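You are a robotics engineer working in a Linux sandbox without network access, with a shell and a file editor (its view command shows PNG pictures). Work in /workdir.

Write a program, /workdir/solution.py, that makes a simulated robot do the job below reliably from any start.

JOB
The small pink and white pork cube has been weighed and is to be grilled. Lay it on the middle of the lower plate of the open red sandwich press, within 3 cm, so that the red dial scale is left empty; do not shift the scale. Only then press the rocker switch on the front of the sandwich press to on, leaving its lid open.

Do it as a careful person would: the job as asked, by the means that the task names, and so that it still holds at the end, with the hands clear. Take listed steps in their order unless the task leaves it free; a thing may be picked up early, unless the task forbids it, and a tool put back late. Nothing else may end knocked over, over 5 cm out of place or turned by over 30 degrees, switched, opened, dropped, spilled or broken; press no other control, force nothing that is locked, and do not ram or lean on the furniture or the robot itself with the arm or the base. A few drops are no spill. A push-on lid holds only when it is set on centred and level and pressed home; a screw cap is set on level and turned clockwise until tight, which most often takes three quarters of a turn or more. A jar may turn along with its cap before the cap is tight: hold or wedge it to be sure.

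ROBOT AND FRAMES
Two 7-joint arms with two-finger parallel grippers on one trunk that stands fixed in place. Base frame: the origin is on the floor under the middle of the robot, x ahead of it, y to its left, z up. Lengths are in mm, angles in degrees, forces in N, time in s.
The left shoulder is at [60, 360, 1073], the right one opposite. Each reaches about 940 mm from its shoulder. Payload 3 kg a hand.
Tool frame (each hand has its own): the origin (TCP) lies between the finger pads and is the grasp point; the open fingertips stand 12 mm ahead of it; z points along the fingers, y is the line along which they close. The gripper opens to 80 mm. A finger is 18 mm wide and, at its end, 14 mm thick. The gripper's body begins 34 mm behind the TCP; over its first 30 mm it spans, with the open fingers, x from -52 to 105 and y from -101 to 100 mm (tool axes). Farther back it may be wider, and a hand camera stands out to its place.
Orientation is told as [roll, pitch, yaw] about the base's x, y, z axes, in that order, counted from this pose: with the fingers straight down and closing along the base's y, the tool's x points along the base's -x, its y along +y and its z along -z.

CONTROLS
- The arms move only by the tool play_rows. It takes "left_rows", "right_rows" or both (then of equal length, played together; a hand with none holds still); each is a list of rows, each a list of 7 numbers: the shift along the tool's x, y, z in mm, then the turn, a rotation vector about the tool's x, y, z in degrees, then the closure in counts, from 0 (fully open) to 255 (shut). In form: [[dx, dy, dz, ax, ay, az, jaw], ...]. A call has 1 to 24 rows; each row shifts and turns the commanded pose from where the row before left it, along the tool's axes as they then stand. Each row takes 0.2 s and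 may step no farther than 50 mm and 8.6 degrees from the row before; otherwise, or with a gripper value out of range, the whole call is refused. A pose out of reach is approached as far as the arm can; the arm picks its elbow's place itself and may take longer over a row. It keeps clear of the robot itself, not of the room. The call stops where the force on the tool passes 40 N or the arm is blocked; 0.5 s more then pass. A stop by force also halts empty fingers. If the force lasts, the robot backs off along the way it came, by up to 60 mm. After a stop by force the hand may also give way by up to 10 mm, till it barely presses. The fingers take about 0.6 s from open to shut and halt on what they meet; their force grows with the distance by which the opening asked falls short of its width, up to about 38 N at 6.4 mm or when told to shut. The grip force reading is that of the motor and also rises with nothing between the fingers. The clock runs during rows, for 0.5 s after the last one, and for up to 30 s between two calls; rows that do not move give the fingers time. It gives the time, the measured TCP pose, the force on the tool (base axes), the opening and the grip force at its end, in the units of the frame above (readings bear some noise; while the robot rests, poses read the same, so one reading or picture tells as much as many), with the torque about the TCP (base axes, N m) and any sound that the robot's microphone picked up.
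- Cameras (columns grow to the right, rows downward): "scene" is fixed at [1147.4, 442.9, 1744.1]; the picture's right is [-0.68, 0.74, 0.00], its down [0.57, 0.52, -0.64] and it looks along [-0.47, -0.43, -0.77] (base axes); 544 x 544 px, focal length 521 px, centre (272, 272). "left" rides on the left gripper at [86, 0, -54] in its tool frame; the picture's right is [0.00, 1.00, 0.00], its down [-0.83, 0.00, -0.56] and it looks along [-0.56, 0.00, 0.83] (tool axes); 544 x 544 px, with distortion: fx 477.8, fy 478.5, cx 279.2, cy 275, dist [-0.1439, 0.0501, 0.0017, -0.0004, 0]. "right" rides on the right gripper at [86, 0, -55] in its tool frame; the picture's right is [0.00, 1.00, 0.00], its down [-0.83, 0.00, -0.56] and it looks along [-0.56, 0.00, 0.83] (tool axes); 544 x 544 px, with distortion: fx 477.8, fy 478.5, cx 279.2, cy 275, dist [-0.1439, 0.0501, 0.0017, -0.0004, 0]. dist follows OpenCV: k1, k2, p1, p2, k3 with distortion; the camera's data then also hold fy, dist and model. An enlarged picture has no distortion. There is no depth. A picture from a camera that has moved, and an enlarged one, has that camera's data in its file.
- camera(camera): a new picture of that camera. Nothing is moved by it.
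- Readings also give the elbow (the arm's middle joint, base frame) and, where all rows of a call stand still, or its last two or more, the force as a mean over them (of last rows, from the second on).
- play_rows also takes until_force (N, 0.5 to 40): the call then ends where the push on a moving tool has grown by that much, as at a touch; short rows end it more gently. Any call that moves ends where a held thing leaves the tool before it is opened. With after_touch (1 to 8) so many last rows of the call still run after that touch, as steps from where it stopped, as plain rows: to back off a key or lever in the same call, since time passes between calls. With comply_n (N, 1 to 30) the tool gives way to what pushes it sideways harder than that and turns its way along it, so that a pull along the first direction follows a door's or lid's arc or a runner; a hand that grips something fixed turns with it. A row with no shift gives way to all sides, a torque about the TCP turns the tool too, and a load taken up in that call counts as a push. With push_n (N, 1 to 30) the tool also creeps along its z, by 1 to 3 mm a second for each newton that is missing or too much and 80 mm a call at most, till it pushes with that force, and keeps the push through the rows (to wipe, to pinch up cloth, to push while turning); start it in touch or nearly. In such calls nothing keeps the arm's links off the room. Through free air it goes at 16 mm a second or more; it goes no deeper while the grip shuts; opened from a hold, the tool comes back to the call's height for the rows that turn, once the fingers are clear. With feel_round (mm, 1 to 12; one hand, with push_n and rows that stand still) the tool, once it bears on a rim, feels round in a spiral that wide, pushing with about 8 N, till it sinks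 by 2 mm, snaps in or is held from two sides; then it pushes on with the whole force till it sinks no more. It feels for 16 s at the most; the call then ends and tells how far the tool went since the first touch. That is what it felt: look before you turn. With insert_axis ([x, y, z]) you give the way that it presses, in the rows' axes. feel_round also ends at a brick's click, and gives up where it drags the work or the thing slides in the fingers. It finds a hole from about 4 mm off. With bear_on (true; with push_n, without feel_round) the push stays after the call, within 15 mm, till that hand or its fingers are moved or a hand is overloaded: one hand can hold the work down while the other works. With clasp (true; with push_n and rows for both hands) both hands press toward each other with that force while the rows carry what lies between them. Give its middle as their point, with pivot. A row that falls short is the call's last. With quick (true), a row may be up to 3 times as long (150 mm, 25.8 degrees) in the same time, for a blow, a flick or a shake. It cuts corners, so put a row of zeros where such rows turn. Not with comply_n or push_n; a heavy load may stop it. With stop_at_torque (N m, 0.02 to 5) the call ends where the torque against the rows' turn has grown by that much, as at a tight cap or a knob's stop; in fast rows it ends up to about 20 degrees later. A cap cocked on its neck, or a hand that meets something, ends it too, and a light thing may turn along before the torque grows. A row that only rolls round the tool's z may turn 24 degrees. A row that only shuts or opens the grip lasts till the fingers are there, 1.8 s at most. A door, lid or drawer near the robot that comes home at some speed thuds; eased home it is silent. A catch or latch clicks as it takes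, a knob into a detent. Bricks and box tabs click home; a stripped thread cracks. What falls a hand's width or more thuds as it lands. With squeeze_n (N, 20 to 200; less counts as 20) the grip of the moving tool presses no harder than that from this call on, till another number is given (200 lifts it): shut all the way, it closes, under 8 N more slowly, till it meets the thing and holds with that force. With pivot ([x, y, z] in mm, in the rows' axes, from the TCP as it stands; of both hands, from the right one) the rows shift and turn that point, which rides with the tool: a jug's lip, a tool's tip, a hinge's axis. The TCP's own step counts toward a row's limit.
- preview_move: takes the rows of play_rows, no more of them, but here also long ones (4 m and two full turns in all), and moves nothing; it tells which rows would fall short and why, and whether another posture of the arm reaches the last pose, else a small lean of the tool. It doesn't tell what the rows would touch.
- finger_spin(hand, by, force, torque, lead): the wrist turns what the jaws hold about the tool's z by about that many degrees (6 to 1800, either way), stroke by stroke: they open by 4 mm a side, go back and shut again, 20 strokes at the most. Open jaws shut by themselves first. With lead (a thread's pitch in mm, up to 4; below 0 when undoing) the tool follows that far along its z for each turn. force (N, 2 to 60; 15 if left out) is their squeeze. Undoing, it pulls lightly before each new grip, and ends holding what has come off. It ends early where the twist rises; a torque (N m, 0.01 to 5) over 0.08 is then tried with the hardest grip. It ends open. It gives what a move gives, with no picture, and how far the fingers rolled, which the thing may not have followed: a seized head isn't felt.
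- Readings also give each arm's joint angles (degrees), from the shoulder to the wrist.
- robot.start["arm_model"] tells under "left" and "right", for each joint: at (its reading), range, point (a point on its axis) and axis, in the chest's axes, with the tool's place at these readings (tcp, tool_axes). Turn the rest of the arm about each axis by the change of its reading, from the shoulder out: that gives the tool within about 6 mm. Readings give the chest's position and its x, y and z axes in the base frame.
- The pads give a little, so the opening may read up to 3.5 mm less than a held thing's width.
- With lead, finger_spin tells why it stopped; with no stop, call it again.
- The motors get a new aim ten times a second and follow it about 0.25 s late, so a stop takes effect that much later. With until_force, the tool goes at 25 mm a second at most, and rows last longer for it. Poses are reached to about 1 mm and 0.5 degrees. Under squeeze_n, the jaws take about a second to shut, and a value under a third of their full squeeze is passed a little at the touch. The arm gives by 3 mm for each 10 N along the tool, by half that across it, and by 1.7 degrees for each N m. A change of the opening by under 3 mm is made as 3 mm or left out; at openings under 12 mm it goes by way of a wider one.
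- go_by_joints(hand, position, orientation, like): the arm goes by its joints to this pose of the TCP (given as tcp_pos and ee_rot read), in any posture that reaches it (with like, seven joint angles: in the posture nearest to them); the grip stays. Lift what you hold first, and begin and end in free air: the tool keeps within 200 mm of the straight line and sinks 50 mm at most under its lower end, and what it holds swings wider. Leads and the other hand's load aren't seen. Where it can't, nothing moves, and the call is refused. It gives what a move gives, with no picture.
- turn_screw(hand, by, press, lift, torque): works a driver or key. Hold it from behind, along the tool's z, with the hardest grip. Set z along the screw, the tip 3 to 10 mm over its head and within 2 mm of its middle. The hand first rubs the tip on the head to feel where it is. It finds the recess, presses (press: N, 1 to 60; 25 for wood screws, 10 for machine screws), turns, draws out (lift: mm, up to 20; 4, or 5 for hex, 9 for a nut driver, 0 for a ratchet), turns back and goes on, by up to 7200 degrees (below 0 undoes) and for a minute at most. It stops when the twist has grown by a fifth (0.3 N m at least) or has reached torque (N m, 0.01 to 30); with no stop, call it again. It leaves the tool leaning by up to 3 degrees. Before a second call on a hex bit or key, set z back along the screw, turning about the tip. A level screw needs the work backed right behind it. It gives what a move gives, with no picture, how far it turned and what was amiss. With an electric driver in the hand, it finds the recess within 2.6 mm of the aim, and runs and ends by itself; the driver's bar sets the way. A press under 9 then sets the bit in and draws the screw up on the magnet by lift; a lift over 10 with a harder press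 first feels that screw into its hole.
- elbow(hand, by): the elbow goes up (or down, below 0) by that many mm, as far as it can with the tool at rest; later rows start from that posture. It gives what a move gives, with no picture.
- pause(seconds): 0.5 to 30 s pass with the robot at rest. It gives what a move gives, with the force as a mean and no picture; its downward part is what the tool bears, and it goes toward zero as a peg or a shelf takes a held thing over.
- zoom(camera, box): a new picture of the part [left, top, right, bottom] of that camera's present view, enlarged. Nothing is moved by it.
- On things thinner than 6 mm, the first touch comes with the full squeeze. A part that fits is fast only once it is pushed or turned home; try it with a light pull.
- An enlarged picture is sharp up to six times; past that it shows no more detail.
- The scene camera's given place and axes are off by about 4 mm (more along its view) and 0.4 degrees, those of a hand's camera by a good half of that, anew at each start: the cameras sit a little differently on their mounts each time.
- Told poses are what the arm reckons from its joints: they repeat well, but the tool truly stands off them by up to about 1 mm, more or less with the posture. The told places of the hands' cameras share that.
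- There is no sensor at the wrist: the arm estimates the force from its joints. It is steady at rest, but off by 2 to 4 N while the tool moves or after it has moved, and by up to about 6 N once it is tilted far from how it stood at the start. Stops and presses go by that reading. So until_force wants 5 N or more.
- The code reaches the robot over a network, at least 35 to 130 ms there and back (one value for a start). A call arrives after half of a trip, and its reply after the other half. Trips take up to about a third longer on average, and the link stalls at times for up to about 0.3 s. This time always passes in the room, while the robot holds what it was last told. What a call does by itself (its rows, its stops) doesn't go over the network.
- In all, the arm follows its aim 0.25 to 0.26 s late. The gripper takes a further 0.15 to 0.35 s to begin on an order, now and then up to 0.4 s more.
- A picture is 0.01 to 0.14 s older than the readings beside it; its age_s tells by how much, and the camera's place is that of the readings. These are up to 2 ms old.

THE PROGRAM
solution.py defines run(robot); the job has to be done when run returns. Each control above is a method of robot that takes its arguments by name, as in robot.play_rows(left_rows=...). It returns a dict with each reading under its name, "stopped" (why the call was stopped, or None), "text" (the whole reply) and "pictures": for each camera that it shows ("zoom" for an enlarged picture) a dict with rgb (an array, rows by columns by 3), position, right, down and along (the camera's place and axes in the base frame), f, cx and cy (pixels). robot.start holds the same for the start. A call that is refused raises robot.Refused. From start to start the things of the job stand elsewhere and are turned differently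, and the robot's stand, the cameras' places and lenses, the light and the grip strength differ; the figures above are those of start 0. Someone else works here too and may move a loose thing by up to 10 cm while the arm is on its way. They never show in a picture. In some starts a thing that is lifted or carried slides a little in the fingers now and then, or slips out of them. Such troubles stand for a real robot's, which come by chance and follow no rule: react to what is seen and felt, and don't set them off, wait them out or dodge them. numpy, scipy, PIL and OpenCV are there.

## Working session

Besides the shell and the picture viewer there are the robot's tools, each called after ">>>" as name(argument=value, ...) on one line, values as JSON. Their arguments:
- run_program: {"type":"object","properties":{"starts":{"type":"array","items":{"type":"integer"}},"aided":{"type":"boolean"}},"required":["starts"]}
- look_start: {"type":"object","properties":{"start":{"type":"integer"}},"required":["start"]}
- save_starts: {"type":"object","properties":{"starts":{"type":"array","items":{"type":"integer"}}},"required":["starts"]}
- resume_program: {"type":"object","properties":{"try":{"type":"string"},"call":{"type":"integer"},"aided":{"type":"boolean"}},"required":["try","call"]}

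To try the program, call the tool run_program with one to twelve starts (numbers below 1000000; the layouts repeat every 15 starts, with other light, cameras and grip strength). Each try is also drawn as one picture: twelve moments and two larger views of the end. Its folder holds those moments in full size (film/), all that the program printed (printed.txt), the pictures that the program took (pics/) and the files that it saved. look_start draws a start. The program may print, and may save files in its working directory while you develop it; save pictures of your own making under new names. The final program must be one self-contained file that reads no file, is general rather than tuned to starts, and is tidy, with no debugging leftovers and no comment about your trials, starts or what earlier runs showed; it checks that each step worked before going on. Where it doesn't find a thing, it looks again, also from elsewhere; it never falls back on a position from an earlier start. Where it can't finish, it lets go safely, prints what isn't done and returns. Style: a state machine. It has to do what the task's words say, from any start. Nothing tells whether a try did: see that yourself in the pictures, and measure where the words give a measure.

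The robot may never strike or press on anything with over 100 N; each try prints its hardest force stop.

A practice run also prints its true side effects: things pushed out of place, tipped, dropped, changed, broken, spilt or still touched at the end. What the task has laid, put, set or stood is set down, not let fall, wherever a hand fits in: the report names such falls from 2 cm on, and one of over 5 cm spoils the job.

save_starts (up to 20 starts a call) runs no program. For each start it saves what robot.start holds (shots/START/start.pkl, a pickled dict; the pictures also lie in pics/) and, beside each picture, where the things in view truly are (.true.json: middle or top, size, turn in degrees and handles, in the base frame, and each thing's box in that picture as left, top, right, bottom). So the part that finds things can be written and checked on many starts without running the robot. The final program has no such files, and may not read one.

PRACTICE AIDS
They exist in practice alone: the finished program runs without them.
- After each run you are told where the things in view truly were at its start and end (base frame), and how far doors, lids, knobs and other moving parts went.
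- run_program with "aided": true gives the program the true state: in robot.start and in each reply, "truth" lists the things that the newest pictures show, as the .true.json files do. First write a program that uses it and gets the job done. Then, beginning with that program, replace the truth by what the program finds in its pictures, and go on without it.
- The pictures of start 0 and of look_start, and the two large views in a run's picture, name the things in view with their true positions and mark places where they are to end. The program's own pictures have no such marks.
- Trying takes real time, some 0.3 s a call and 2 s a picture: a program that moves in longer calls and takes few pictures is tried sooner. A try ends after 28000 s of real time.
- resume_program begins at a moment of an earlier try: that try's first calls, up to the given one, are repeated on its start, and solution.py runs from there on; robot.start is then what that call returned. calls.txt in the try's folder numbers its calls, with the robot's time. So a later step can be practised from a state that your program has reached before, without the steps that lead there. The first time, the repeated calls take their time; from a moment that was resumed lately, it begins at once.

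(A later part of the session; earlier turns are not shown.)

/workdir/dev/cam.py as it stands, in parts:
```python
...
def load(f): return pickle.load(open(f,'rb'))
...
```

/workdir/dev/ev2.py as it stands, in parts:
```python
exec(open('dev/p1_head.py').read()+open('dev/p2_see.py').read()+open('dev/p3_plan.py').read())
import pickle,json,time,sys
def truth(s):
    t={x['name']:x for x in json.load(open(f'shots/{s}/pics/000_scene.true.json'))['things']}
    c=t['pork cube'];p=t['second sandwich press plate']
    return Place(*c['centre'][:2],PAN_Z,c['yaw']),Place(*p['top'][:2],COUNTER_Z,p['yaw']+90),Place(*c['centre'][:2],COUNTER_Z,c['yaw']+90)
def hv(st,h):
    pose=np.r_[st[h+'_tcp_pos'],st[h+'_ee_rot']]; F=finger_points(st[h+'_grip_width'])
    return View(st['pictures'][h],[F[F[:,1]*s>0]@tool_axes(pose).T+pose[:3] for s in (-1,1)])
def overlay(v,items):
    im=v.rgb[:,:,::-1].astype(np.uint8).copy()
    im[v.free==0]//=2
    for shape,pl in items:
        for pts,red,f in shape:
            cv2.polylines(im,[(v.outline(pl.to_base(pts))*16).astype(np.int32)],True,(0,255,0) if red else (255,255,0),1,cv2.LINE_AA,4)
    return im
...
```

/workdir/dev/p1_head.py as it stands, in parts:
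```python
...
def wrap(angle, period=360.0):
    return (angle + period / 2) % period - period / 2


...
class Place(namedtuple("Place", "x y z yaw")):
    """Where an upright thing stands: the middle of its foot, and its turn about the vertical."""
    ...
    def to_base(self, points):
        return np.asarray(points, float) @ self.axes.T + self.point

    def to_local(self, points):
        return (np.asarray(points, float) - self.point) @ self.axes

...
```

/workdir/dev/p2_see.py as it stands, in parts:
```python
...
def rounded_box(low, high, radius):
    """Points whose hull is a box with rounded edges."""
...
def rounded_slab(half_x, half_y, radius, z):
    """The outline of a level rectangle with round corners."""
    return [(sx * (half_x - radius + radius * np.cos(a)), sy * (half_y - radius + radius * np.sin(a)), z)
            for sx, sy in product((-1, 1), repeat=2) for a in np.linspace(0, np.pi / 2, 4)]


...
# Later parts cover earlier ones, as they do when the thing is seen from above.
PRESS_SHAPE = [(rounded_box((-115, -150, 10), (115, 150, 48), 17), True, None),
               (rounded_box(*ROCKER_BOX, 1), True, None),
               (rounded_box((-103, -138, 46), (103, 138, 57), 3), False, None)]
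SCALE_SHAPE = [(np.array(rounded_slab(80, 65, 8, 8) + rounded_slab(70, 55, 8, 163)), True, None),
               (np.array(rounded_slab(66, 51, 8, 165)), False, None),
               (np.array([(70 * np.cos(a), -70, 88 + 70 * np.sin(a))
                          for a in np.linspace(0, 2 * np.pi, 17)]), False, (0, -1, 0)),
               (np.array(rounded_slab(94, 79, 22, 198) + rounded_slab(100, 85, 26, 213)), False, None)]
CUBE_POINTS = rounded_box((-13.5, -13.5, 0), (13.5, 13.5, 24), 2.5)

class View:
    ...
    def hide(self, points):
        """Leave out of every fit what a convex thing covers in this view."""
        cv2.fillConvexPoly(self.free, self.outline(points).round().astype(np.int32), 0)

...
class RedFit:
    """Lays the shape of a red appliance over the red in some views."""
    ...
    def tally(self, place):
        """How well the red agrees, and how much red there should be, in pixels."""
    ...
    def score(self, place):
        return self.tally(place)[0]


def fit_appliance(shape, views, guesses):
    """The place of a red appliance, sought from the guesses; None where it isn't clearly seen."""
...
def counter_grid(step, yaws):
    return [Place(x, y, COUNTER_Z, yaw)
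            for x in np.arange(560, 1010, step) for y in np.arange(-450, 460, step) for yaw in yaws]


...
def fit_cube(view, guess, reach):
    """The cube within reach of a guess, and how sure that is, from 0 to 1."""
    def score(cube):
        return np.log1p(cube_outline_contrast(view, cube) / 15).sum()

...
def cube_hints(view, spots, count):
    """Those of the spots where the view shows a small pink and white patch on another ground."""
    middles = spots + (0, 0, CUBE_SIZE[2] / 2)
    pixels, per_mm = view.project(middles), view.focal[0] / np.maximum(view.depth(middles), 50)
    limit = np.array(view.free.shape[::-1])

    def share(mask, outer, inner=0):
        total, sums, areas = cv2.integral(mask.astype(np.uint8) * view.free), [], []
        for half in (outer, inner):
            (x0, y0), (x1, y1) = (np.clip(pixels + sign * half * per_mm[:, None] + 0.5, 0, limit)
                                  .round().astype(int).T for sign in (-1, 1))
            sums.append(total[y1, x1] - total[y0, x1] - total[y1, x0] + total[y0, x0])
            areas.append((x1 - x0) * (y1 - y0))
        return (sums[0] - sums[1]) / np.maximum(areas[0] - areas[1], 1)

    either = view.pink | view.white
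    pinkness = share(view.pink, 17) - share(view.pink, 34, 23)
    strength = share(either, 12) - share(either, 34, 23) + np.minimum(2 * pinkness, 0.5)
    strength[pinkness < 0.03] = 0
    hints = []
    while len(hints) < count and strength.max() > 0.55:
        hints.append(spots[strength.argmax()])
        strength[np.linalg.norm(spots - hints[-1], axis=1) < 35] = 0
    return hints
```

>>> run_program(starts=[27,28,29,30,31,32,33,45,47,48,56,59], aided=true)

```text
start 27: the program ran to its end; ended at 4 s after 4 calls; force stops 0; side effects: none; picture: runs/007_start27/film.png
truly, at the start (base frame, mm): pork cube middle [756.0, -144.0, 1093.0], turned 71.0 degrees; second sandwich press plate top [839.0, 140.0, 938.0], turned -90.0 degrees; sandwich press switch middle [719.0, 30.0, 908.0], turned to -7.0 degrees (shut -7.0, open 7.0); dial scale middle [757.0, -142.0, 962.0], turned 161.0 degrees; scale pan middle [756.0, -144.0, 1080.0], slid to 0.2 (shut -3.0, open 24.0); calculator middle [660.0, -420.0, 890.0], turned -80.0 degrees
truly, at the end (base frame, mm): pork cube middle [756.0, -144.0, 1093.0], turned 71.0 degrees; second sandwich press plate top [839.0, 140.0, 938.0], turned -90.0 degrees; sandwich press switch middle [719.0, 30.0, 908.0], turned to -7.0 degrees (shut -7.0, open 7.0); dial scale middle [757.0, -142.0, 962.0], turned 161.0 degrees; scale pan middle [756.0, -144.0, 1080.0], slid to 0.2 (shut -3.0, open 24.0)
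truly, parts that move: sandwich press switch turns from -7 (shut) to 7 (open) degrees: -7 at the start, -7 to -7 on the way, -7 at the end; scale pan slides from -3 (shut) to 24 (open) mm: 0.2 at the start, 0.2 to 0.2 on the way, 0.2 at the end
move right [ 390 -330 1260] -> [390.6, -328.9, 1259.9] [-0.1, -18.0, 14.9] F [-0.5, 1.0, 1.1] q [8.7, -51.5, -3.2, 139.4, 0.1, 74.2, -8.6]
move left [ 390  290 1260] -> [390.1, 289.6, 1260.0] [-0.2, -17.8, -32.9] F [-0.7, 0.1, 1.6] q [18.6, -50.0, -6.6, 138.2, 1.0, 74.8, -19.4]

start 28: the program ran to its end; ended at 4 s after 4 calls; force stops 0; side effects: none; picture: runs/007_start28/film.png
truly, at the start (base frame, mm): pork cube middle [724.0, -96.0, 1093.0], turned 110.0 degrees; second sandwich press plate top [889.0, 190.0, 938.0], turned -90.0 degrees; sandwich press switch middle [769.0, 80.0, 908.0], turned to -7.0 degrees (shut -7.0, open 7.0); dial scale middle [723.0, -94.0, 962.0], turned -160.0 degrees; scale pan middle [724.0, -96.0, 1080.0], slid to 0.2 (shut -3.0, open 24.0); right cake case door middle [838.0, 570.0, 1060.0], slid to 0.0 (shut 0.0, open 240.0); calculator middle [710.0, -370.0, 890.0], turned -80.0 degrees
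truly, at the end (base frame, mm): pork cube middle [724.0, -96.0, 1093.0], turned 110.0 degrees; second sandwich press plate top [889.0, 190.0, 938.0], turned -90.0 degrees; sandwich press switch middle [769.0, 80.0, 908.0], turned to -7.0 degrees (shut -7.0, open 7.0); dial scale middle [723.0, -94.0, 962.0], turned -160.0 degrees; scale pan middle [724.0, -96.0, 1080.0], slid to 0.2 (shut -3.0, open 24.0)
truly, parts that move: sandwich press switch turns from -7 (shut) to 7 (open) degrees: -7 at the start, -7 to -7 on the way, -7 at the end; scale pan slides from -3 (shut) to 24 (open) mm: 0.2 at the start, 0.2 to 0.2 on the way, 0.2 at the end; right cake case door slides from 0 (shut) to 240 (open) mm: 0 at the start, 0 to 0 on the way, 0 at the end
move right [ 390 -330 1260] -> [389.4, -329.8, 1259.7] [-0.1, -18.3, 15.2] F [2.7, -0.6, 0.6] q [11.9, -52.1, -5.2, 139.8, -2.1, 74.0, -6.9]
move left [ 390  290 1260] -> [389.7, 290.5, 1259.8] [-0.1, -18.0, -32.9] F [-0.4, -0.5, -1.2] q [12.2, -49.9, -2.7, 138.4, 5.0, 74.9, -23.4]

start 29: the program ran to its end; ended at 4 s after 4 calls; force stops 0; side effects: none; picture: runs/007_start29/film.png
truly, at the start (base frame, mm): pork cube middle [804.0, -125.0, 1093.0], turned -18.0 degrees; second sandwich press plate top [839.0, 140.0, 938.0], turned -90.0 degrees; sandwich press switch middle [719.0, 30.0, 908.0], turned to -7.0 degrees (shut -7.0, open 7.0); dial scale middle [806.0, -126.0, 962.0], turned 72.0 degrees; scale pan middle [804.0, -125.0, 1080.0], slid to 0.2 (shut -3.0, open 24.0); calculator middle [660.0, -420.0, 890.0], turned -80.0 degrees; right cake case door middle [788.0, 520.0, 1060.0], slid to 0.0 (shut 0.0, open 240.0)
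truly, at the end (base frame, mm): pork cube middle [804.0, -125.0, 1093.0], turned -18.0 degrees; second sandwich press plate top [839.0, 140.0, 938.0], turned -90.0 degrees; sandwich press switch middle [719.0, 30.0, 908.0], turned to -7.0 degrees (shut -7.0, open 7.0); dial scale middle [806.0, -126.0, 962.0], turned 72.0 degrees
truly, parts that move: sandwich press switch turns from -7 (shut) to 7 (open) degrees: -7 at the start, -7 to -7 on the way, -7 at the end; scale pan slides from -3 (shut) to 24 (open) mm: 0.2 at the start, 0.2 to 0.2 on the way, 0.2 at the end; right cake case door slides from 0 (shut) to 240 (open) mm: 0 at the start, 0 to 0 on the way, 0 at the end
move right [ 390 -330 1260] -> [390.2, -329.3, 1260.3] [0.1, -17.9, 14.9] F [2.3, -1.8, 2.1] q [6.2, -51.4, -1.7, 139.4, 1.9, 74.4, -10.2]
move left [ 390  290 1260] -> [390.0, 289.5, 1259.0] [-0.1, -18.1, -33.1] F [0.4, -1.0, 0.8] q [13.1, -50.0, -3.3, 138.6, 4.6, 74.7, -23.1]

start 30: the program ran to its end; ended at 4 s after 4 calls; force stops 0; side effects: none; picture: runs/007_start30/film.png
truly, at the start (base frame, mm): pork cube middle [844.0, -229.0, 1093.0], turned -36.0 degrees; second sandwich press plate top [889.0, 140.0, 938.0], turned -90.0 degrees; sandwich press switch middle [769.0, 30.0, 908.0], turned to -7.0 degrees (shut -7.0, open 7.0); dial scale middle [846.0, -230.0, 962.0], turned 54.0 degrees; scale pan middle [844.0, -229.0, 1080.0], slid to 0.2 (shut -3.0, open 24.0); calculator middle [710.0, -420.0, 890.0], turned -80.0 degrees
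truly, at the end (base frame, mm): pork cube middle [844.0, -229.0, 1093.0], turned -36.0 degrees; second sandwich press plate top [889.0, 140.0, 938.0], turned -90.0 degrees; sandwich press switch middle [769.0, 30.0, 908.0], turned to -7.0 degrees (shut -7.0, open 7.0); dial scale middle [846.0, -230.0, 962.0], turned 54.0 degrees
truly, parts that move: sandwich press switch turns from -7 (shut) to 7 (open) degrees: -7 at the start, -7 to -7 on the way, -7 at the end; scale pan slides from -3 (shut) to 24 (open) mm: 0.2 at the start, 0.2 to 0.2 on the way, 0.2 at the end
move right [ 390 -330 1260] -> [391.0, -329.7, 1260.4] [-0.1, -17.8, 15.0] F [-1.9, -1.1, -1.2] q [7.1, -51.3, -2.3, 139.2, 1.1, 74.4, -9.7]
move left [ 390  290 1260] -> [389.8, 290.0, 1258.9] [0.1, -18.1, -33.2] F [0.2, -0.4, 0.2] q [14.5, -50.0, -4.1, 138.6, 3.6, 74.5, -22.3]

start 31: the program ran to its end; ended at 5 s after 4 calls; force stops 0; side effects: none; picture: runs/007_start31/film.png
truly, at the start (base frame, mm): pork cube middle [692.0, -161.0, 1093.0], turned -21.0 degrees; second sandwich press plate top [889.0, 140.0, 938.0], turned -90.0 degrees; sandwich press switch middle [769.0, 30.0, 908.0], turned to -7.0 degrees (shut -7.0, open 7.0); dial scale middle [694.0, -162.0, 962.0], turned 69.0 degrees; scale pan middle [692.0, -161.0, 1080.0], slid to 0.2 (shut -3.0, open 24.0); right cake case door middle [838.0, 520.0, 1060.0], slid to 0.0 (shut 0.0, open 240.0)
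truly, at the end (base frame, mm): pork cube middle [692.0, -161.0, 1093.0], turned -21.0 degrees; second sandwich press plate top [889.0, 140.0, 938.0], turned -90.0 degrees; sandwich press switch middle [769.0, 30.0, 908.0], turned to -7.0 degrees (shut -7.0, open 7.0); dial scale middle [694.0, -162.0, 962.0], turned 69.0 degrees; scale pan middle [692.0, -161.0, 1080.0], slid to 0.2 (shut -3.0, open 24.0)
truly, parts that move: sandwich press switch turns from -7 (shut) to 7 (open) degrees: -7 at the start, -7 to -7 on the way, -7 at the end; scale pan slides from -3 (shut) to 24 (open) mm: 0.2 at the start, 0.2 to 0.2 on the way, 0.2 at the end; right cake case door slides from 0 (shut) to 240 (open) mm: 0 at the start, 0 to 0 on the way, 0 at the end
move right [ 390 -330 1260] -> [390.3, -329.9, 1260.3] [-0.2, -17.9, 15.2] F [-0.9, 0.3, 0.1] q [8.3, -51.5, -3.0, 139.4, 0.3, 74.4, -9.2]
move left [ 390  290 1260] -> [391.3, 289.6, 1259.7] [-0.1, -17.8, -33.1] F [-0.9, -0.5, 0.0] q [11.0, -49.3, -1.9, 138.1, 5.8, 75.0, -24.2]

start 32: the program ran to its end; ended at 4 s after 4 calls; force stops 0; side effects: none; picture: runs/007_start32/film.png
truly, at the start (base frame, mm): pork cube middle [701.0, -183.0, 1093.0], turned -170.0 degrees; second sandwich press plate top [839.0, 190.0, 938.0], turned -90.0 degrees; sandwich press switch middle [719.0, 80.0, 908.0], turned to -7.0 degrees (shut -7.0, open 7.0); dial scale middle [699.0, -183.0, 962.0], turned -80.0 degrees; scale pan middle [701.0, -183.0, 1080.0], slid to 0.2 (shut -3.0, open 24.0); right cake case door middle [788.0, 570.0, 1060.0], slid to 0.0 (shut 0.0, open 240.0)
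truly, at the end (base frame, mm): pork cube middle [701.0, -183.0, 1093.0], turned -170.0 degrees; second sandwich press plate top [839.0, 190.0, 938.0], turned -90.0 degrees; sandwich press switch middle [719.0, 80.0, 908.0], turned to -7.0 degrees (shut -7.0, open 7.0); dial scale middle [699.0, -183.0, 962.0], turned -80.0 degrees; scale pan middle [701.0, -183.0, 1080.0], slid to 0.2 (shut -3.0, open 24.0)
truly, parts that move: sandwich press switch turns from -7 (shut) to 7 (open) degrees: -7 at the start, -7 to -7 on the way, -7 at the end; scale pan slides from -3 (shut) to 24 (open) mm: 0.2 at the start, 0.2 to 0.2 on the way, 0.2 at the end; right cake case door slides from 0 (shut) to 240 (open) mm: 0 at the start, 0 to 0 on the way, 0 at the end
move right [ 390 -330 1260] -> [389.8, -329.8, 1259.9] [0.0, -18.1, 15.0] F [1.9, -0.2, 2.0] q [8.7, -51.7, -3.3, 139.6, 0.1, 74.2, -8.8]
move left [ 390  290 1260] -> [390.0, 290.1, 1259.4] [0.0, -18.1, -33.1] F [-0.7, -0.7, 0.4] q [11.2, -49.8, -2.0, 138.4, 5.7, 74.7, -24.1]

start 33: the program ran to its end; ended at 5 s after 4 calls; force stops 0; side effects: none; picture: runs/007_start33/film.png
truly, at the start (base frame, mm): pork cube middle [746.0, -190.0, 1093.0], turned -178.0 degrees; second sandwich press plate top [889.0, 140.0, 938.0], turned -90.0 degrees; sandwich press switch middle [769.0, 30.0, 908.0], turned to -7.0 degrees (shut -7.0, open 7.0); dial scale middle [743.0, -190.0, 962.0], turned -88.0 degrees; scale pan middle [746.0, -190.0, 1080.0], slid to 0.2 (shut -3.0, open 24.0); right cake case door middle [838.0, 520.0, 1060.0], slid to 0.0 (shut 0.0, open 240.0); sandwich press middle [906.0, 140.0, 914.0], turned -90.0 degrees
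truly, at the end (base frame, mm): pork cube middle [746.0, -190.0, 1093.0], turned -178.0 degrees; second sandwich press plate top [889.0, 140.0, 938.0], turned -90.0 degrees; sandwich press switch middle [769.0, 30.0, 908.0], turned to -7.0 degrees (shut -7.0, open 7.0); dial scale middle [743.0, -190.0, 962.0], turned -88.0 degrees; scale pan middle [746.0, -190.0, 1080.0], slid to 0.2 (shut -3.0, open 24.0)
truly, parts that move: sandwich press switch turns from -7 (shut) to 7 (open) degrees: -7 at the start, -7 to -7 on the way, -7 at the end; scale pan slides from -3 (shut) to 24 (open) mm: 0.2 at the start, 0.2 to 0.2 on the way, 0.2 at the end; right cake case door slides from 0 (shut) to 240 (open) mm: 0 at the start, 0 to 0 on the way, 0 at the end
move right [ 390 -330 1260] -> [390.2, -329.7, 1259.8] [0.2, -18.2, 14.9] F [-1.9, -0.5, -0.6] q [8.5, -51.8, -3.3, 139.7, 0.4, 74.1, -8.9]
move left [ 390  290 1260] -> [390.6, 289.1, 1260.6] [0.0, -18.1, -33.0] F [-0.8, 0.7, -0.2] q [15.0, -49.8, -4.3, 138.3, 3.3, 74.6, -21.7]

start 45: the program ran to its end; ended at 4 s after 4 calls; force stops 0; side effects: none; picture: runs/007_start45/film.png
truly, at the start (base frame, mm): pork cube middle [844.0, -229.0, 1093.0], turned -36.0 degrees; second sandwich press plate top [889.0, 140.0, 938.0], turned -90.0 degrees; sandwich press switch middle [769.0, 30.0, 908.0], turned to -7.0 degrees (shut -7.0, open 7.0); dial scale middle [846.0, -231.0, 962.0], turned 54.0 degrees; scale pan middle [844.0, -229.0, 1080.0], slid to 0.2 (shut -3.0, open 24.0)
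truly, at the end (base frame, mm): pork cube middle [844.0, -229.0, 1093.0], turned -36.0 degrees; second sandwich press plate top [889.0, 140.0, 938.0], turned -90.0 degrees; sandwich press switch middle [769.0, 30.0, 908.0], turned to -7.0 degrees (shut -7.0, open 7.0); dial scale middle [846.0, -231.0, 962.0], turned 54.0 degrees
truly, parts that move: sandwich press switch turns from -7 (shut) to 7 (open) degrees: -7 at the start, -7 to -7 on the way, -7 at the end; scale pan slides from -3 (shut) to 24 (open) mm: 0.2 at the start, 0.2 to 0.2 on the way, 0.2 at the end
move right [ 390 -330 1260] -> [389.6, -329.5, 1259.4] [0.0, -18.0, 15.3] F [0.3, 0.1, 1.2] q [13.4, -52.2, -6.2, 139.7, -3.0, 74.4, -6.1]
move left [ 390  290 1260] -> [390.3, 289.2, 1260.1] [0.2, -17.9, -33.1] F [0.0, 0.2, -1.3] q [17.4, -50.0, -5.7, 138.3, 1.5, 74.7, -20.2]

start 47: the program ran to its end; ended at 4 s after 4 calls; force stops 0; side effects: none; picture: runs/007_start47/film.png
truly, at the start (base frame, mm): pork cube middle [701.0, -183.0, 1093.0], turned -170.0 degrees; second sandwich press plate top [839.0, 190.0, 938.0], turned -90.0 degrees; sandwich press switch middle [719.0, 80.0, 908.0], turned to -7.0 degrees (shut -7.0, open 7.0); dial scale middle [698.0, -184.0, 962.0], turned -80.0 degrees; scale pan middle [701.0, -183.0, 1080.0], slid to 0.2 (shut -3.0, open 24.0); right cake case door middle [788.0, 570.0, 1060.0], slid to 0.0 (shut 0.0, open 240.0); steamed cake middle [905.0, 500.0, 1070.0], turned -90.0 degrees
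truly, at the end (base frame, mm): pork cube middle [701.0, -183.0, 1093.0], turned -170.0 degrees; second sandwich press plate top [839.0, 190.0, 938.0], turned -90.0 degrees; sandwich press switch middle [719.0, 80.0, 908.0], turned to -7.0 degrees (shut -7.0, open 7.0); dial scale middle [698.0, -184.0, 962.0], turned -80.0 degrees; scale pan middle [701.0, -183.0, 1080.0], slid to 0.2 (shut -3.0, open 24.0)
truly, parts that move: sandwich press switch turns from -7 (shut) to 7 (open) degrees: -7 at the start, -7 to -7 on the way, -7 at the end; scale pan slides from -3 (shut) to 24 (open) mm: 0.2 at the start, 0.2 to 0.2 on the way, 0.2 at the end; right cake case door slides from 0 (shut) to 240 (open) mm: 0 at the start, 0 to 0 on the way, 0 at the end
move right [ 390 -330 1260] -> [389.9, -329.6, 1259.8] [0.0, -17.9, 15.1] F [0.8, -0.9, 0.7] q [12.8, -51.9, -5.8, 139.5, -2.7, 74.4, -6.3]
move left [ 390  290 1260] -> [390.1, 290.5, 1259.5] [0.2, -17.9, -33.1] F [1.2, 0.2, -1.5] q [12.4, -49.9, -2.8, 138.5, 4.7, 74.8, -23.3]

start 48: the program ran to its end; ended at 4 s after 4 calls; force stops 0; side effects: none; picture: runs/007_start48/film.png
truly, at the start (base frame, mm): pork cube middle [746.0, -190.0, 1093.0], turned -178.0 degrees; second sandwich press plate top [889.0, 140.0, 938.0], turned -90.0 degrees; sandwich press switch middle [769.0, 30.0, 908.0], turned to -7.0 degrees (shut -7.0, open 7.0); dial scale middle [743.0, -190.0, 962.0], turned -88.0 degrees; scale pan middle [746.0, -190.0, 1080.0], slid to 0.2 (shut -3.0, open 24.0)
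truly, at the end (base frame, mm): pork cube middle [746.0, -190.0, 1093.0], turned -178.0 degrees; second sandwich press plate top [889.0, 140.0, 938.0], turned -90.0 degrees; sandwich press switch middle [769.0, 30.0, 908.0], turned to -7.0 degrees (shut -7.0, open 7.0); dial scale middle [743.0, -190.0, 962.0], turned -88.0 degrees; scale pan middle [746.0, -190.0, 1080.0], slid to 0.2 (shut -3.0, open 24.0)
truly, parts that move: sandwich press switch turns from -7 (shut) to 7 (open) degrees: -7 at the start, -7 to -7 on the way, -7 at the end; scale pan slides from -3 (shut) to 24 (open) mm: 0.2 at the start, 0.2 to 0.2 on the way, 0.2 at the end
move right [ 390 -330 1260] -> [391.3, -329.4, 1260.3] [-0.3, -18.0, 15.1] F [0.5, -0.3, 0.6] q [6.8, -51.4, -2.1, 139.4, 1.2, 74.2, -9.9]
move left [ 390  290 1260] -> [389.8, 290.0, 1259.8] [0.1, -18.2, -33.4] F [0.3, -0.6, 1.0] q [19.6, -50.5, -7.3, 138.7, 0.2, 74.3, -19.3]

start 56: the program ran to its end; ended at 4 s after 4 calls; force stops 0; side effects: none; picture: runs/007_start56/film.png
truly, at the start (base frame, mm): pork cube middle [639.0, -207.0, 1093.0], turned -163.0 degrees; second sandwich press plate top [839.0, 140.0, 938.0], turned -90.0 degrees; sandwich press switch middle [719.0, 30.0, 908.0], turned to -7.0 degrees (shut -7.0, open 7.0); dial scale middle [637.0, -208.0, 962.0], turned -73.0 degrees; scale pan middle [639.0, -207.0, 1080.0], slid to 0.2 (shut -3.0, open 24.0); calculator middle [660.0, -420.0, 890.0], turned -80.0 degrees; right cake case door middle [788.0, 520.0, 1060.0], slid to 0.0 (shut 0.0, open 240.0)
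truly, at the end (base frame, mm): pork cube middle [639.0, -207.0, 1093.0], turned -163.0 degrees; second sandwich press plate top [839.0, 140.0, 938.0], turned -90.0 degrees; sandwich press switch middle [719.0, 30.0, 908.0], turned to -7.0 degrees (shut -7.0, open 7.0); dial scale middle [637.0, -208.0, 962.0], turned -73.0 degrees; scale pan middle [639.0, -207.0, 1080.0], slid to 0.2 (shut -3.0, open 24.0)
truly, parts that move: sandwich press switch turns from -7 (shut) to 7 (open) degrees: -7 at the start, -7 to -7 on the way, -7 at the end; scale pan slides from -3 (shut) to 24 (open) mm: 0.2 at the start, 0.2 to 0.2 on the way, 0.2 at the end; right cake case door slides from 0 (shut) to 240 (open) mm: 0 at the start, 0 to 0 on the way, 0 at the end
move right [ 390 -330 1260] -> [391.3, -329.4, 1259.8] [0.0, -17.9, 14.9] F [-0.5, -0.9, 1.0] q [8.8, -51.3, -3.3, 139.4, 0.1, 74.3, -8.6]
move left [ 390  290 1260] -> [389.6, 290.8, 1259.8] [0.2, -18.1, -33.0] F [-2.3, 0.6, 0.6] q [14.1, -50.0, -3.8, 138.5, 3.6, 74.6, -22.2]

start 59: the program ran to its end; ended at 4 s after 4 calls; force stops 0; side effects: none; picture: runs/007_start59/film.png
truly, at the start (base frame, mm): pork cube middle [804.0, -125.0, 1093.0], turned -18.0 degrees; second sandwich press plate top [839.0, 140.0, 938.0], turned -90.0 degrees; sandwich press switch middle [719.0, 30.0, 908.0], turned to -7.0 degrees (shut -7.0, open 7.0); dial scale middle [806.0, -126.0, 962.0], turned 72.0 degrees; scale pan middle [804.0, -125.0, 1080.0], slid to 0.2 (shut -3.0, open 24.0); calculator middle [660.0, -420.0, 890.0], turned -80.0 degrees; right cake case door middle [788.0, 520.0, 1060.0], slid to 0.0 (shut 0.0, open 240.0)
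truly, at the end (base frame, mm): pork cube middle [804.0, -125.0, 1093.0], turned -18.0 degrees; second sandwich press plate top [839.0, 140.0, 938.0], turned -90.0 degrees; sandwich press switch middle [719.0, 30.0, 908.0], turned to -7.0 degrees (shut -7.0, open 7.0); dial scale middle [806.0, -126.0, 962.0], turned 72.0 degrees
truly, parts that move: sandwich press switch turns from -7 (shut) to 7 (open) degrees: -7 at the start, -7 to -7 on the way, -7 at the end; scale pan slides from -3 (shut) to 24 (open) mm: 0.2 at the start, 0.2 to 0.2 on the way, 0.2 at the end; right cake case door slides from 0 (shut) to 240 (open) mm: 0 at the start, 0 to 0 on the way, 0 at the end
move right [ 390 -330 1260] -> [390.9, -329.4, 1261.0] [0.2, -18.1, 15.0] F [-1.4, 1.8, -0.9] q [9.8, -51.5, -4.0, 139.3, -0.5, 74.3, -8.1]
move left [ 390  290 1260] -> [389.7, 290.4, 1259.4] [0.1, -18.1, -33.0] F [0.1, 0.1, -0.3] q [14.4, -50.1, -4.0, 138.6, 3.5, 74.5, -22.1]
```

```bash
cd /workdir; cat > dev/tune.py <<'E'
exec(open('dev/ev2.py').read().split("if __name__")[0])
import glob
data=[]
for d in sorted(glob.glob('runs/00[67]_start*')):
    s=int(d.split('start')[1]); V=[]
    for n,h in (('L','left'),('R','right')):
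        k=pickle.load(open(f'{d}/{n}.pkl','rb')); st=dict(k['state']); st['pictures']={h:k['pic']}; V.append(hv(st,h))
    data.append((s,V,truth(s)))
def scale_shape(p):
    bx,by0,by1,tx,ty0,ty1,dr,dy,dz,z0,z1=p
    def slab(hx,y0,y1,z): return [(x,y+(y0+y1)/2,zz) for x,y,zz in rounded_slab(hx,(y1-y0)/2,8,z)]
    return [(np.array(slab(bx,by0,by1,z0)+slab(tx,ty0,ty1,z1)),True,None),(np.array(slab(tx-3,ty0+3,ty1-3,z1+1)),False,None),
      (np.array([(dr*np.cos(a),y,dz+dr*np.sin(a)) for a in np.linspace(0,2*np.pi,16,endpoint=False) for y in (-70,dy)]),False,(0,-1,0)),SCALE_SHAPE[3]]
def press_shape(p):
    hx,hy,z0,z1,r,px,py,pz0,pz1=p
    return [(rounded_box((-hx,-hy,z0),(hx,hy,z1),r),True,None),PRESS_SHAPE[1],(rounded_box((-px,-py,pz0),(px,py,pz1),2),False,None)]
if __name__=='__main__':
    ims=[overlay(v,[(PRESS_SHAPE,T[1]),(SCALE_SHAPE,T[2])]) for s,V,T in data[:24:6] for v in V]
    cv2.imwrite('dev/v.jpg',np.hstack([np.vstack([i[::-1,::-1] for i in ims[i:i+2]]) for i in range(0,8,2)]))
    for mk,p,idx in ((scale_shape,[80,-62,65,70,-55,55,70,-55,88,8,163],2),(press_shape,[115,150,10,48,17,103,138,46,57],1)):
        if idx==1:
            for s,V,T in data:
                for v in V:
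                    for pts,_,_ in SCALE_SHAPE: v.hide(T[2].to_base(pts))
        fits=[(RedFit(None,V),T[idx]) for s,V,T in data]
        def sc(p):
            sh=mk(p);t=0
            for f,pl in fits: f.shape=sh; t+=f.score(pl)
            return t
        p=np.array(p,float);b=sc(p)
        for st in (4,2,2,1,1):
            for i in range(len(p)):
                for sg in (1,-1):
                    for _ in range(3):
                        q=p.copy();q[i]+=sg*st;v=sc(q)
                        if v>b:p,b=q,v
                        else:break
        print(p,b)
E
time python3 dev/tune.py
```

```text
[ 80. -59.  66.  65. -62.  61.  72. -62.  89.  15. 169.] 480034.63979320135
[115. 150.  11.  47.  16.  96. 134.  46.  58.] 201085.4528764733
real	0m13.695s
user	0m13.303s
sys	0m0.645s
```

View /workdir/dev/v.jpg

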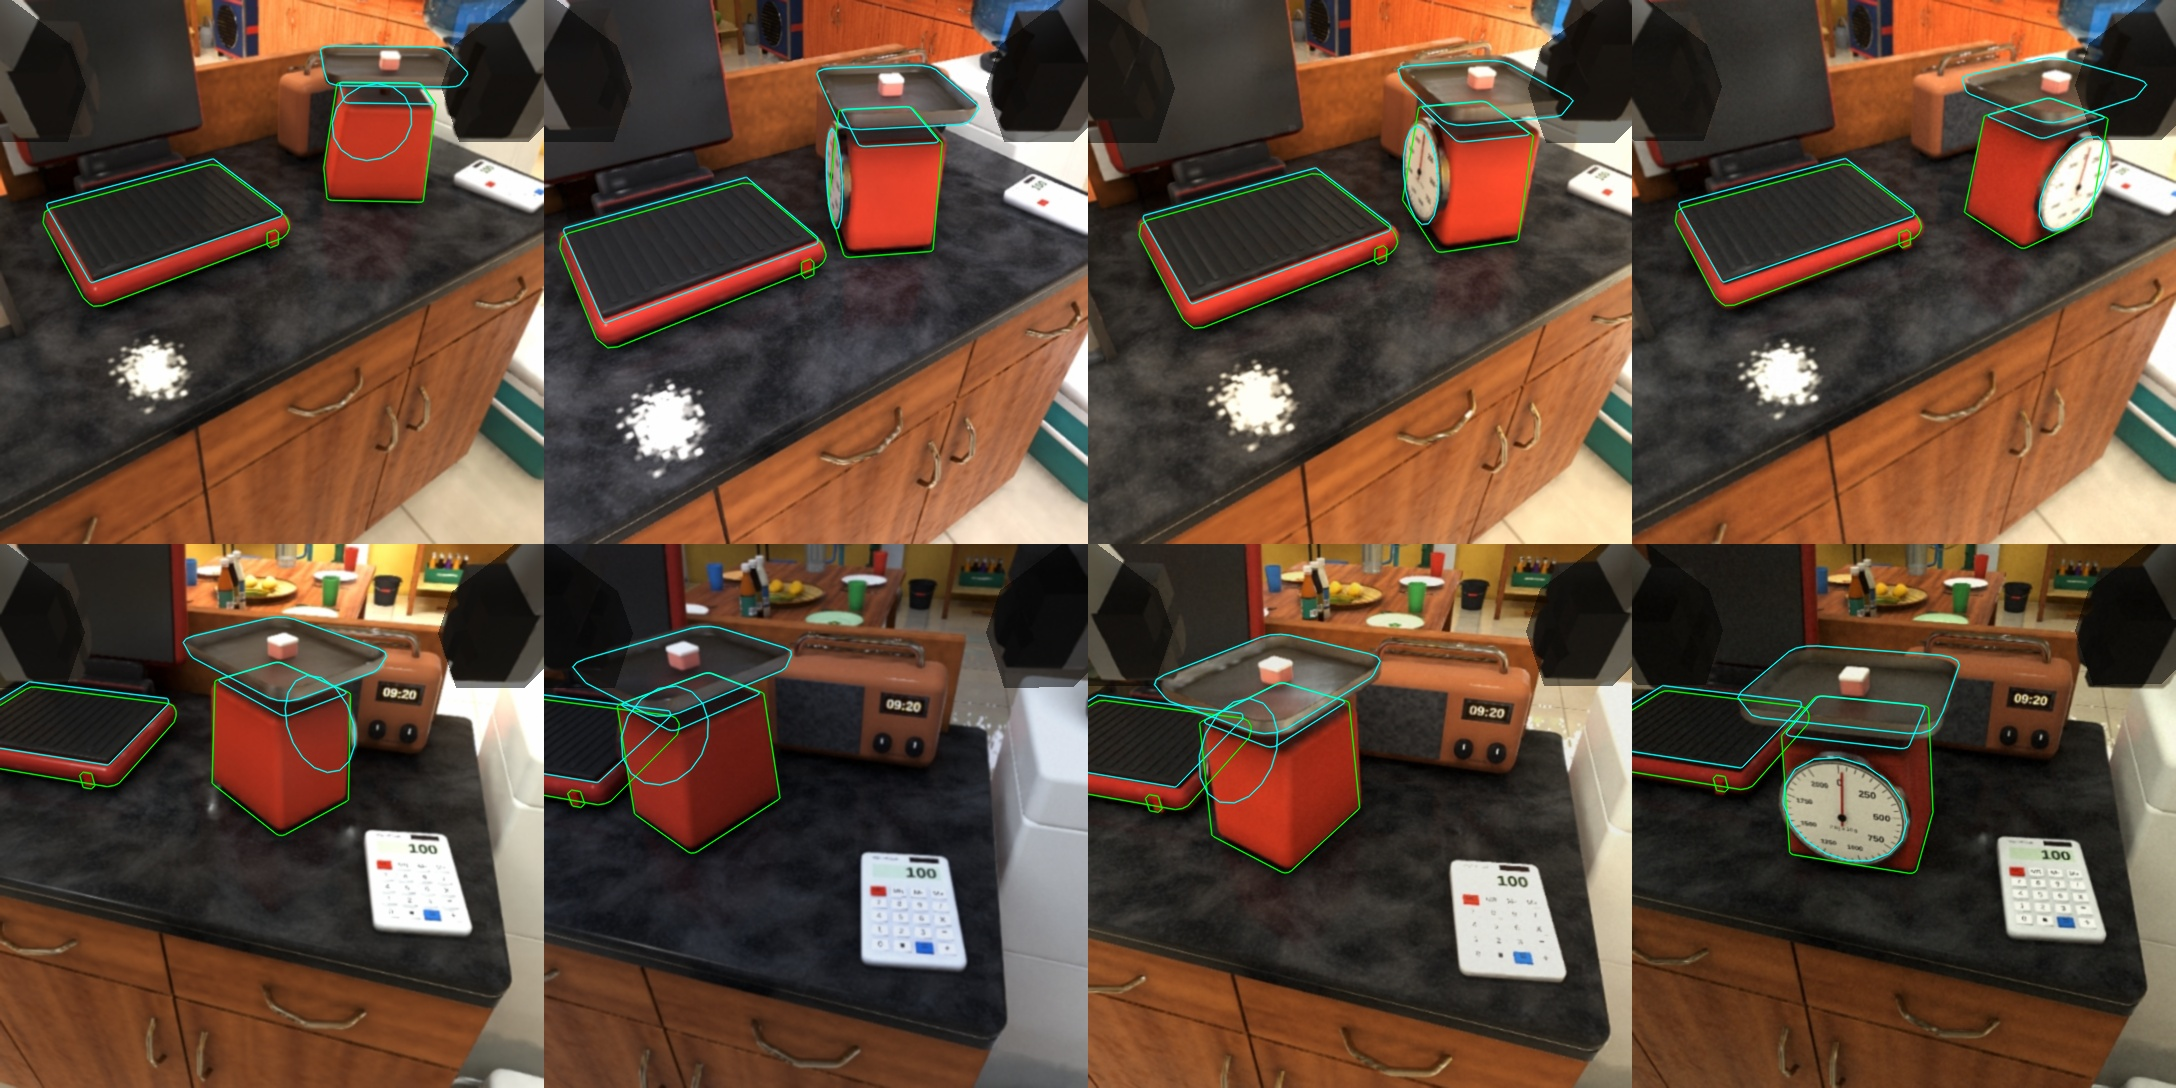

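```bash
cd /workdir; python3 - <<'E'
s=open('dev/p2_see.py').read()
a=s.index('PRESS_SHAPE =');b=s.index('CUBE_POINTS')
s=s[:a]+'''PRESS_SHAPE = [(rounded_box((-115, -150, 11), (115, 150, 47), 16), True, None),
               (rounded_box(*ROCKER_BOX, 1), True, None),
               (rounded_box((-98, -135, 46), (98, 135, 58), 2), False, None)]
SCALE_SHAPE = [(np.array(rounded_slab(80, 63, 8, 14) + rounded_slab(66, 61, 8, 165)), True, None),
               (np.array(rounded_slab(63, 58, 8, 166)), False, None),
               (np.array([(72 * np.cos(a), y, 89 + 72 * np.sin(a)) for y in (-70, -61)
                          for a in np.linspace(0, 2 * np.pi, 17)]), False, (0, -1, 0)),
               (np.array(rounded_slab(94, 79, 22, 198) + rounded_slab(100, 85, 26, 213)), False, None)]
'''+s[b:]
s+='''

def resting_spots(scale, press, room):
    """Points, a few mm apart, of the surfaces on which the cube can lie."""
    def patch(place, low, high, z):
        spots = place.to_base(list(product(np.arange(low[0], high[0] + 1, 5),
                                           np.arange(low[1], high[1] + 1, 5), [0])))
        return spots + (0, 0, z - place.z)

    counter = patch(room, (-300, -640), (230, 500), COUNTER_Z)
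    for place, half in ((scale, (80, 63)), (press, (115, 150))):
        counter = counter[(np.abs(place.to_local(counter)[:, :2]) > half).any(axis=1)]
    return np.r_[patch(scale, (-90, -75), (90, 75), PAN_Z),
                 patch(press, (-105, -140), (120, 140), PLATE_Z), counter]
'''
s=s.replace('''        strength[np.linalg.norm(spots - hints[-1], axis=1) < 35] = 0''','''        strength[np.linalg.norm(spots - hints[-1], axis=1) < 35] = 0''')
open('dev/p2_see.py','w').write(s)
E
cat > dev/ev3.py <<'E'
exec(open('dev/tune.py').read().split("if __name__")[0])
for s,V,(cube,press,scale) in data:
    t0=time.time()
    sc=fit_appliance(SCALE_SHAPE,V,counter_grid(45,range(0,360,45)))
    q1=RedFit(SCALE_SHAPE,V).tally(sc or scale)
    t1=time.time()
    res=[]
    for v in V:
        for h in cube_hints(v,resting_spots(sc,press,press),4):
            c,q=fit_cube(v,Place(*h,0),12); res.append((round(q,2),int(c.z),round(c.x-cube.x,1),round(c.y-cube.y,1),round(wrap(c.yaw-cube.yaw,90))))
    t2=time.time()
    for v in V:
        for pts,_,_ in SCALE_SHAPE: v.hide(sc.to_base(pts))
    pr=fit_appliance(PRESS_SHAPE,V,counter_grid(30,(-30,-10,10,30)))
    q2=RedFit(PRESS_SHAPE,V).tally(pr or press)
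    d=lambda a,b:None if a is None else np.round([a.x-b.x,a.y-b.y,wrap(a.yaw-b.yaw)],1)
    print(s,d(sc,scale),round(q1[0]/q1[1],2),d(pr,press),round(q2[0]/q2[1],2),np.round([t1-t0,t2-t1,time.time()-t2],1),str(res).replace('np.float64','').replace(' ',''))
E
python3 dev/ev3.py
```

```text
Traceback (most recent call last):
  File "/workdir/dev/ev3.py", line 1, in <module>
    exec(open('dev/tune.py').read().split("if __name__")[0])
    ~~~~^^^^^^^^^^^^^^^^^^^^^^^^^^^^^^^^^^^^^^^^^^^^^^^^^^^^
  File "<string>", line 1
    exec(open('dev/ev2.py').read().split("
                                         ^
SyntaxError: unterminated string literal (detected at line 1)
```

```bash
cd /workdir; ls dev runs | head -80; cat dev/p1_head.py
```

```text
dev:
cam.py
e1.py
e2.py
e3.py
ev1.py
ev2.py
ev3.py
lib.py
m_left0.jpg
m_left1.jpg
m_right0.jpg
m_right1.jpg
m_scene0.jpg
m_scene1.jpg
mont.py
mp.py
p1_head.py
p2_see.py
p3_plan.py
t.py
tab.py
tune.py
v.jpg
v.png
v2.png
v3.jpg

runs:
002_start0
003_start0
006_start15
006_start16
006_start17
006_start18
006_start19
006_start20
006_start21
006_start22
006_start23
006_start24
006_start25
006_start26
007_start27
007_start28
007_start29
007_start30
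007_start31
007_start32
007_start33
007_start45
007_start47
007_start48
007_start56
007_start59
"""Lay the pork cube from the dial scale on the open sandwich press, then switch the press on.

A state machine (class Job) finds the things by fitting their shapes to the pictures, plans each
move against a model of the arms and the room, and checks every step before it takes the next.
Lengths are in mm and angles in degrees.  A pose is [x, y, z, roll, pitch, yaw] of a hand's TCP.
"""
from collections import namedtuple
from itertools import product

import cv2
import numpy as np
from scipy.optimize import minimize
from scipy.spatial.transform import Rotation

HANDS = ("left", "right")
SIDE = {"left": 1, "right": -1}

# Heights of the surfaces on which the cube can lie.
COUNTER_Z = 880.0
PLATE_Z = COUNTER_Z + 58
PAN_Z = COUNTER_Z + 201

CUBE_SIZE = np.array([28.0, 26.0, 24.0])

# The press's frame lies on the counter under the plate's middle, with x toward the hinge.
ROCKER_SPOT = np.array([-123.0, -110.0, 21.0])      # on the half that switches it on
LAMP_SPOT = np.array([-115.0, -85.0, 27.0])

# Obstacles, as boxes (low corner, high corner) in the frame of the thing that they go with.
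PRESS_BOXES = [((-115, -150, 0), (115, 150, 46)),           # base
               ((-103, -138, 40), (103, 138, 58)),          # lower plate
               ((112, -95, 0), (150, 95, 95)),              # hinge
               ((130, -150, 60), (260, 150, 380))]          # open lid
ROCKER_BOX = ((-124, -117, 17), (-115, -103, 38))
SCALE_BOXES = [((-80, -72, 0), (80, 65, 165)),              # body and dial
               ((-100, -85, 194), (100, 85, 201)),          # pan
               ((-100, -85, 194), (-90, 85, 214)), ((90, -85, 194), (100, 85, 214)),
               ((-100, -85, 194), (100, -75, 214)), ((-100, 75, 194), (100, 85, 214))]
ROOM_BOXES = [((-300, -640, -880), (300, 1500, 0)),         # counter
              ((-110, 215, 0), (300, 900, 355)),            # cake case
              ((110, -600, 0), (260, -305, 215)),           # radio
              ((230, -640, 0), (300, 900, 150)),            # back board
              ((-260, -630, 0), (-100, -490, 20))]          # calculator


# ---------------------------------------------------------------------------------- geometry

FINGERS_DOWN = np.diag([-1.0, 1.0, -1.0])


def tool_axes(pose):
    """The tool's x, y and z axes as columns."""
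    return Rotation.from_euler("xyz", pose[3:], degrees=True).as_matrix() @ FINGERS_DOWN


def make_pose(point, yaw, tilt=0.0, roll=0.0):
    """A positive tilt points the fingers away from the camera's side."""
    return np.array([*point, roll, -tilt, yaw], float)


def shifted(pose, shift):
    return pose + np.r_[shift, 0, 0, 0]


def backed(pose, distance):
    """The pose drawn back along the fingers."""
    return shifted(pose, -distance * tool_axes(pose)[:, 2])


def wrap(angle, period=360.0):
    return (angle + period / 2) % period - period / 2


def steps_between(start, goal, mm, degrees):
    turn = np.linalg.norm(goal[3:] - start[3:])
    return max(1, int(np.ceil(max(np.linalg.norm(goal[:3] - start[:3]) / mm, turn / degrees))))


class Place(namedtuple("Place", "x y z yaw")):
    """Where an upright thing stands: the middle of its foot, and its turn about the vertical."""

    @property
    def point(self):
        return np.array(self[:3])

    @property
    def axes(self):
        c, s = np.cos(np.radians(self.yaw)), np.sin(np.radians(self.yaw))
        return np.array([[c, -s, 0], [s, c, 0], [0, 0, 1]])

    def to_base(self, points):
        return np.asarray(points, float) @ self.axes.T + self.point

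    def to_local(self, points):
        return (np.asarray(points, float) - self.point) @ self.axes

    def distance(self, other):
        return float(np.linalg.norm(self.point - other.point))
```

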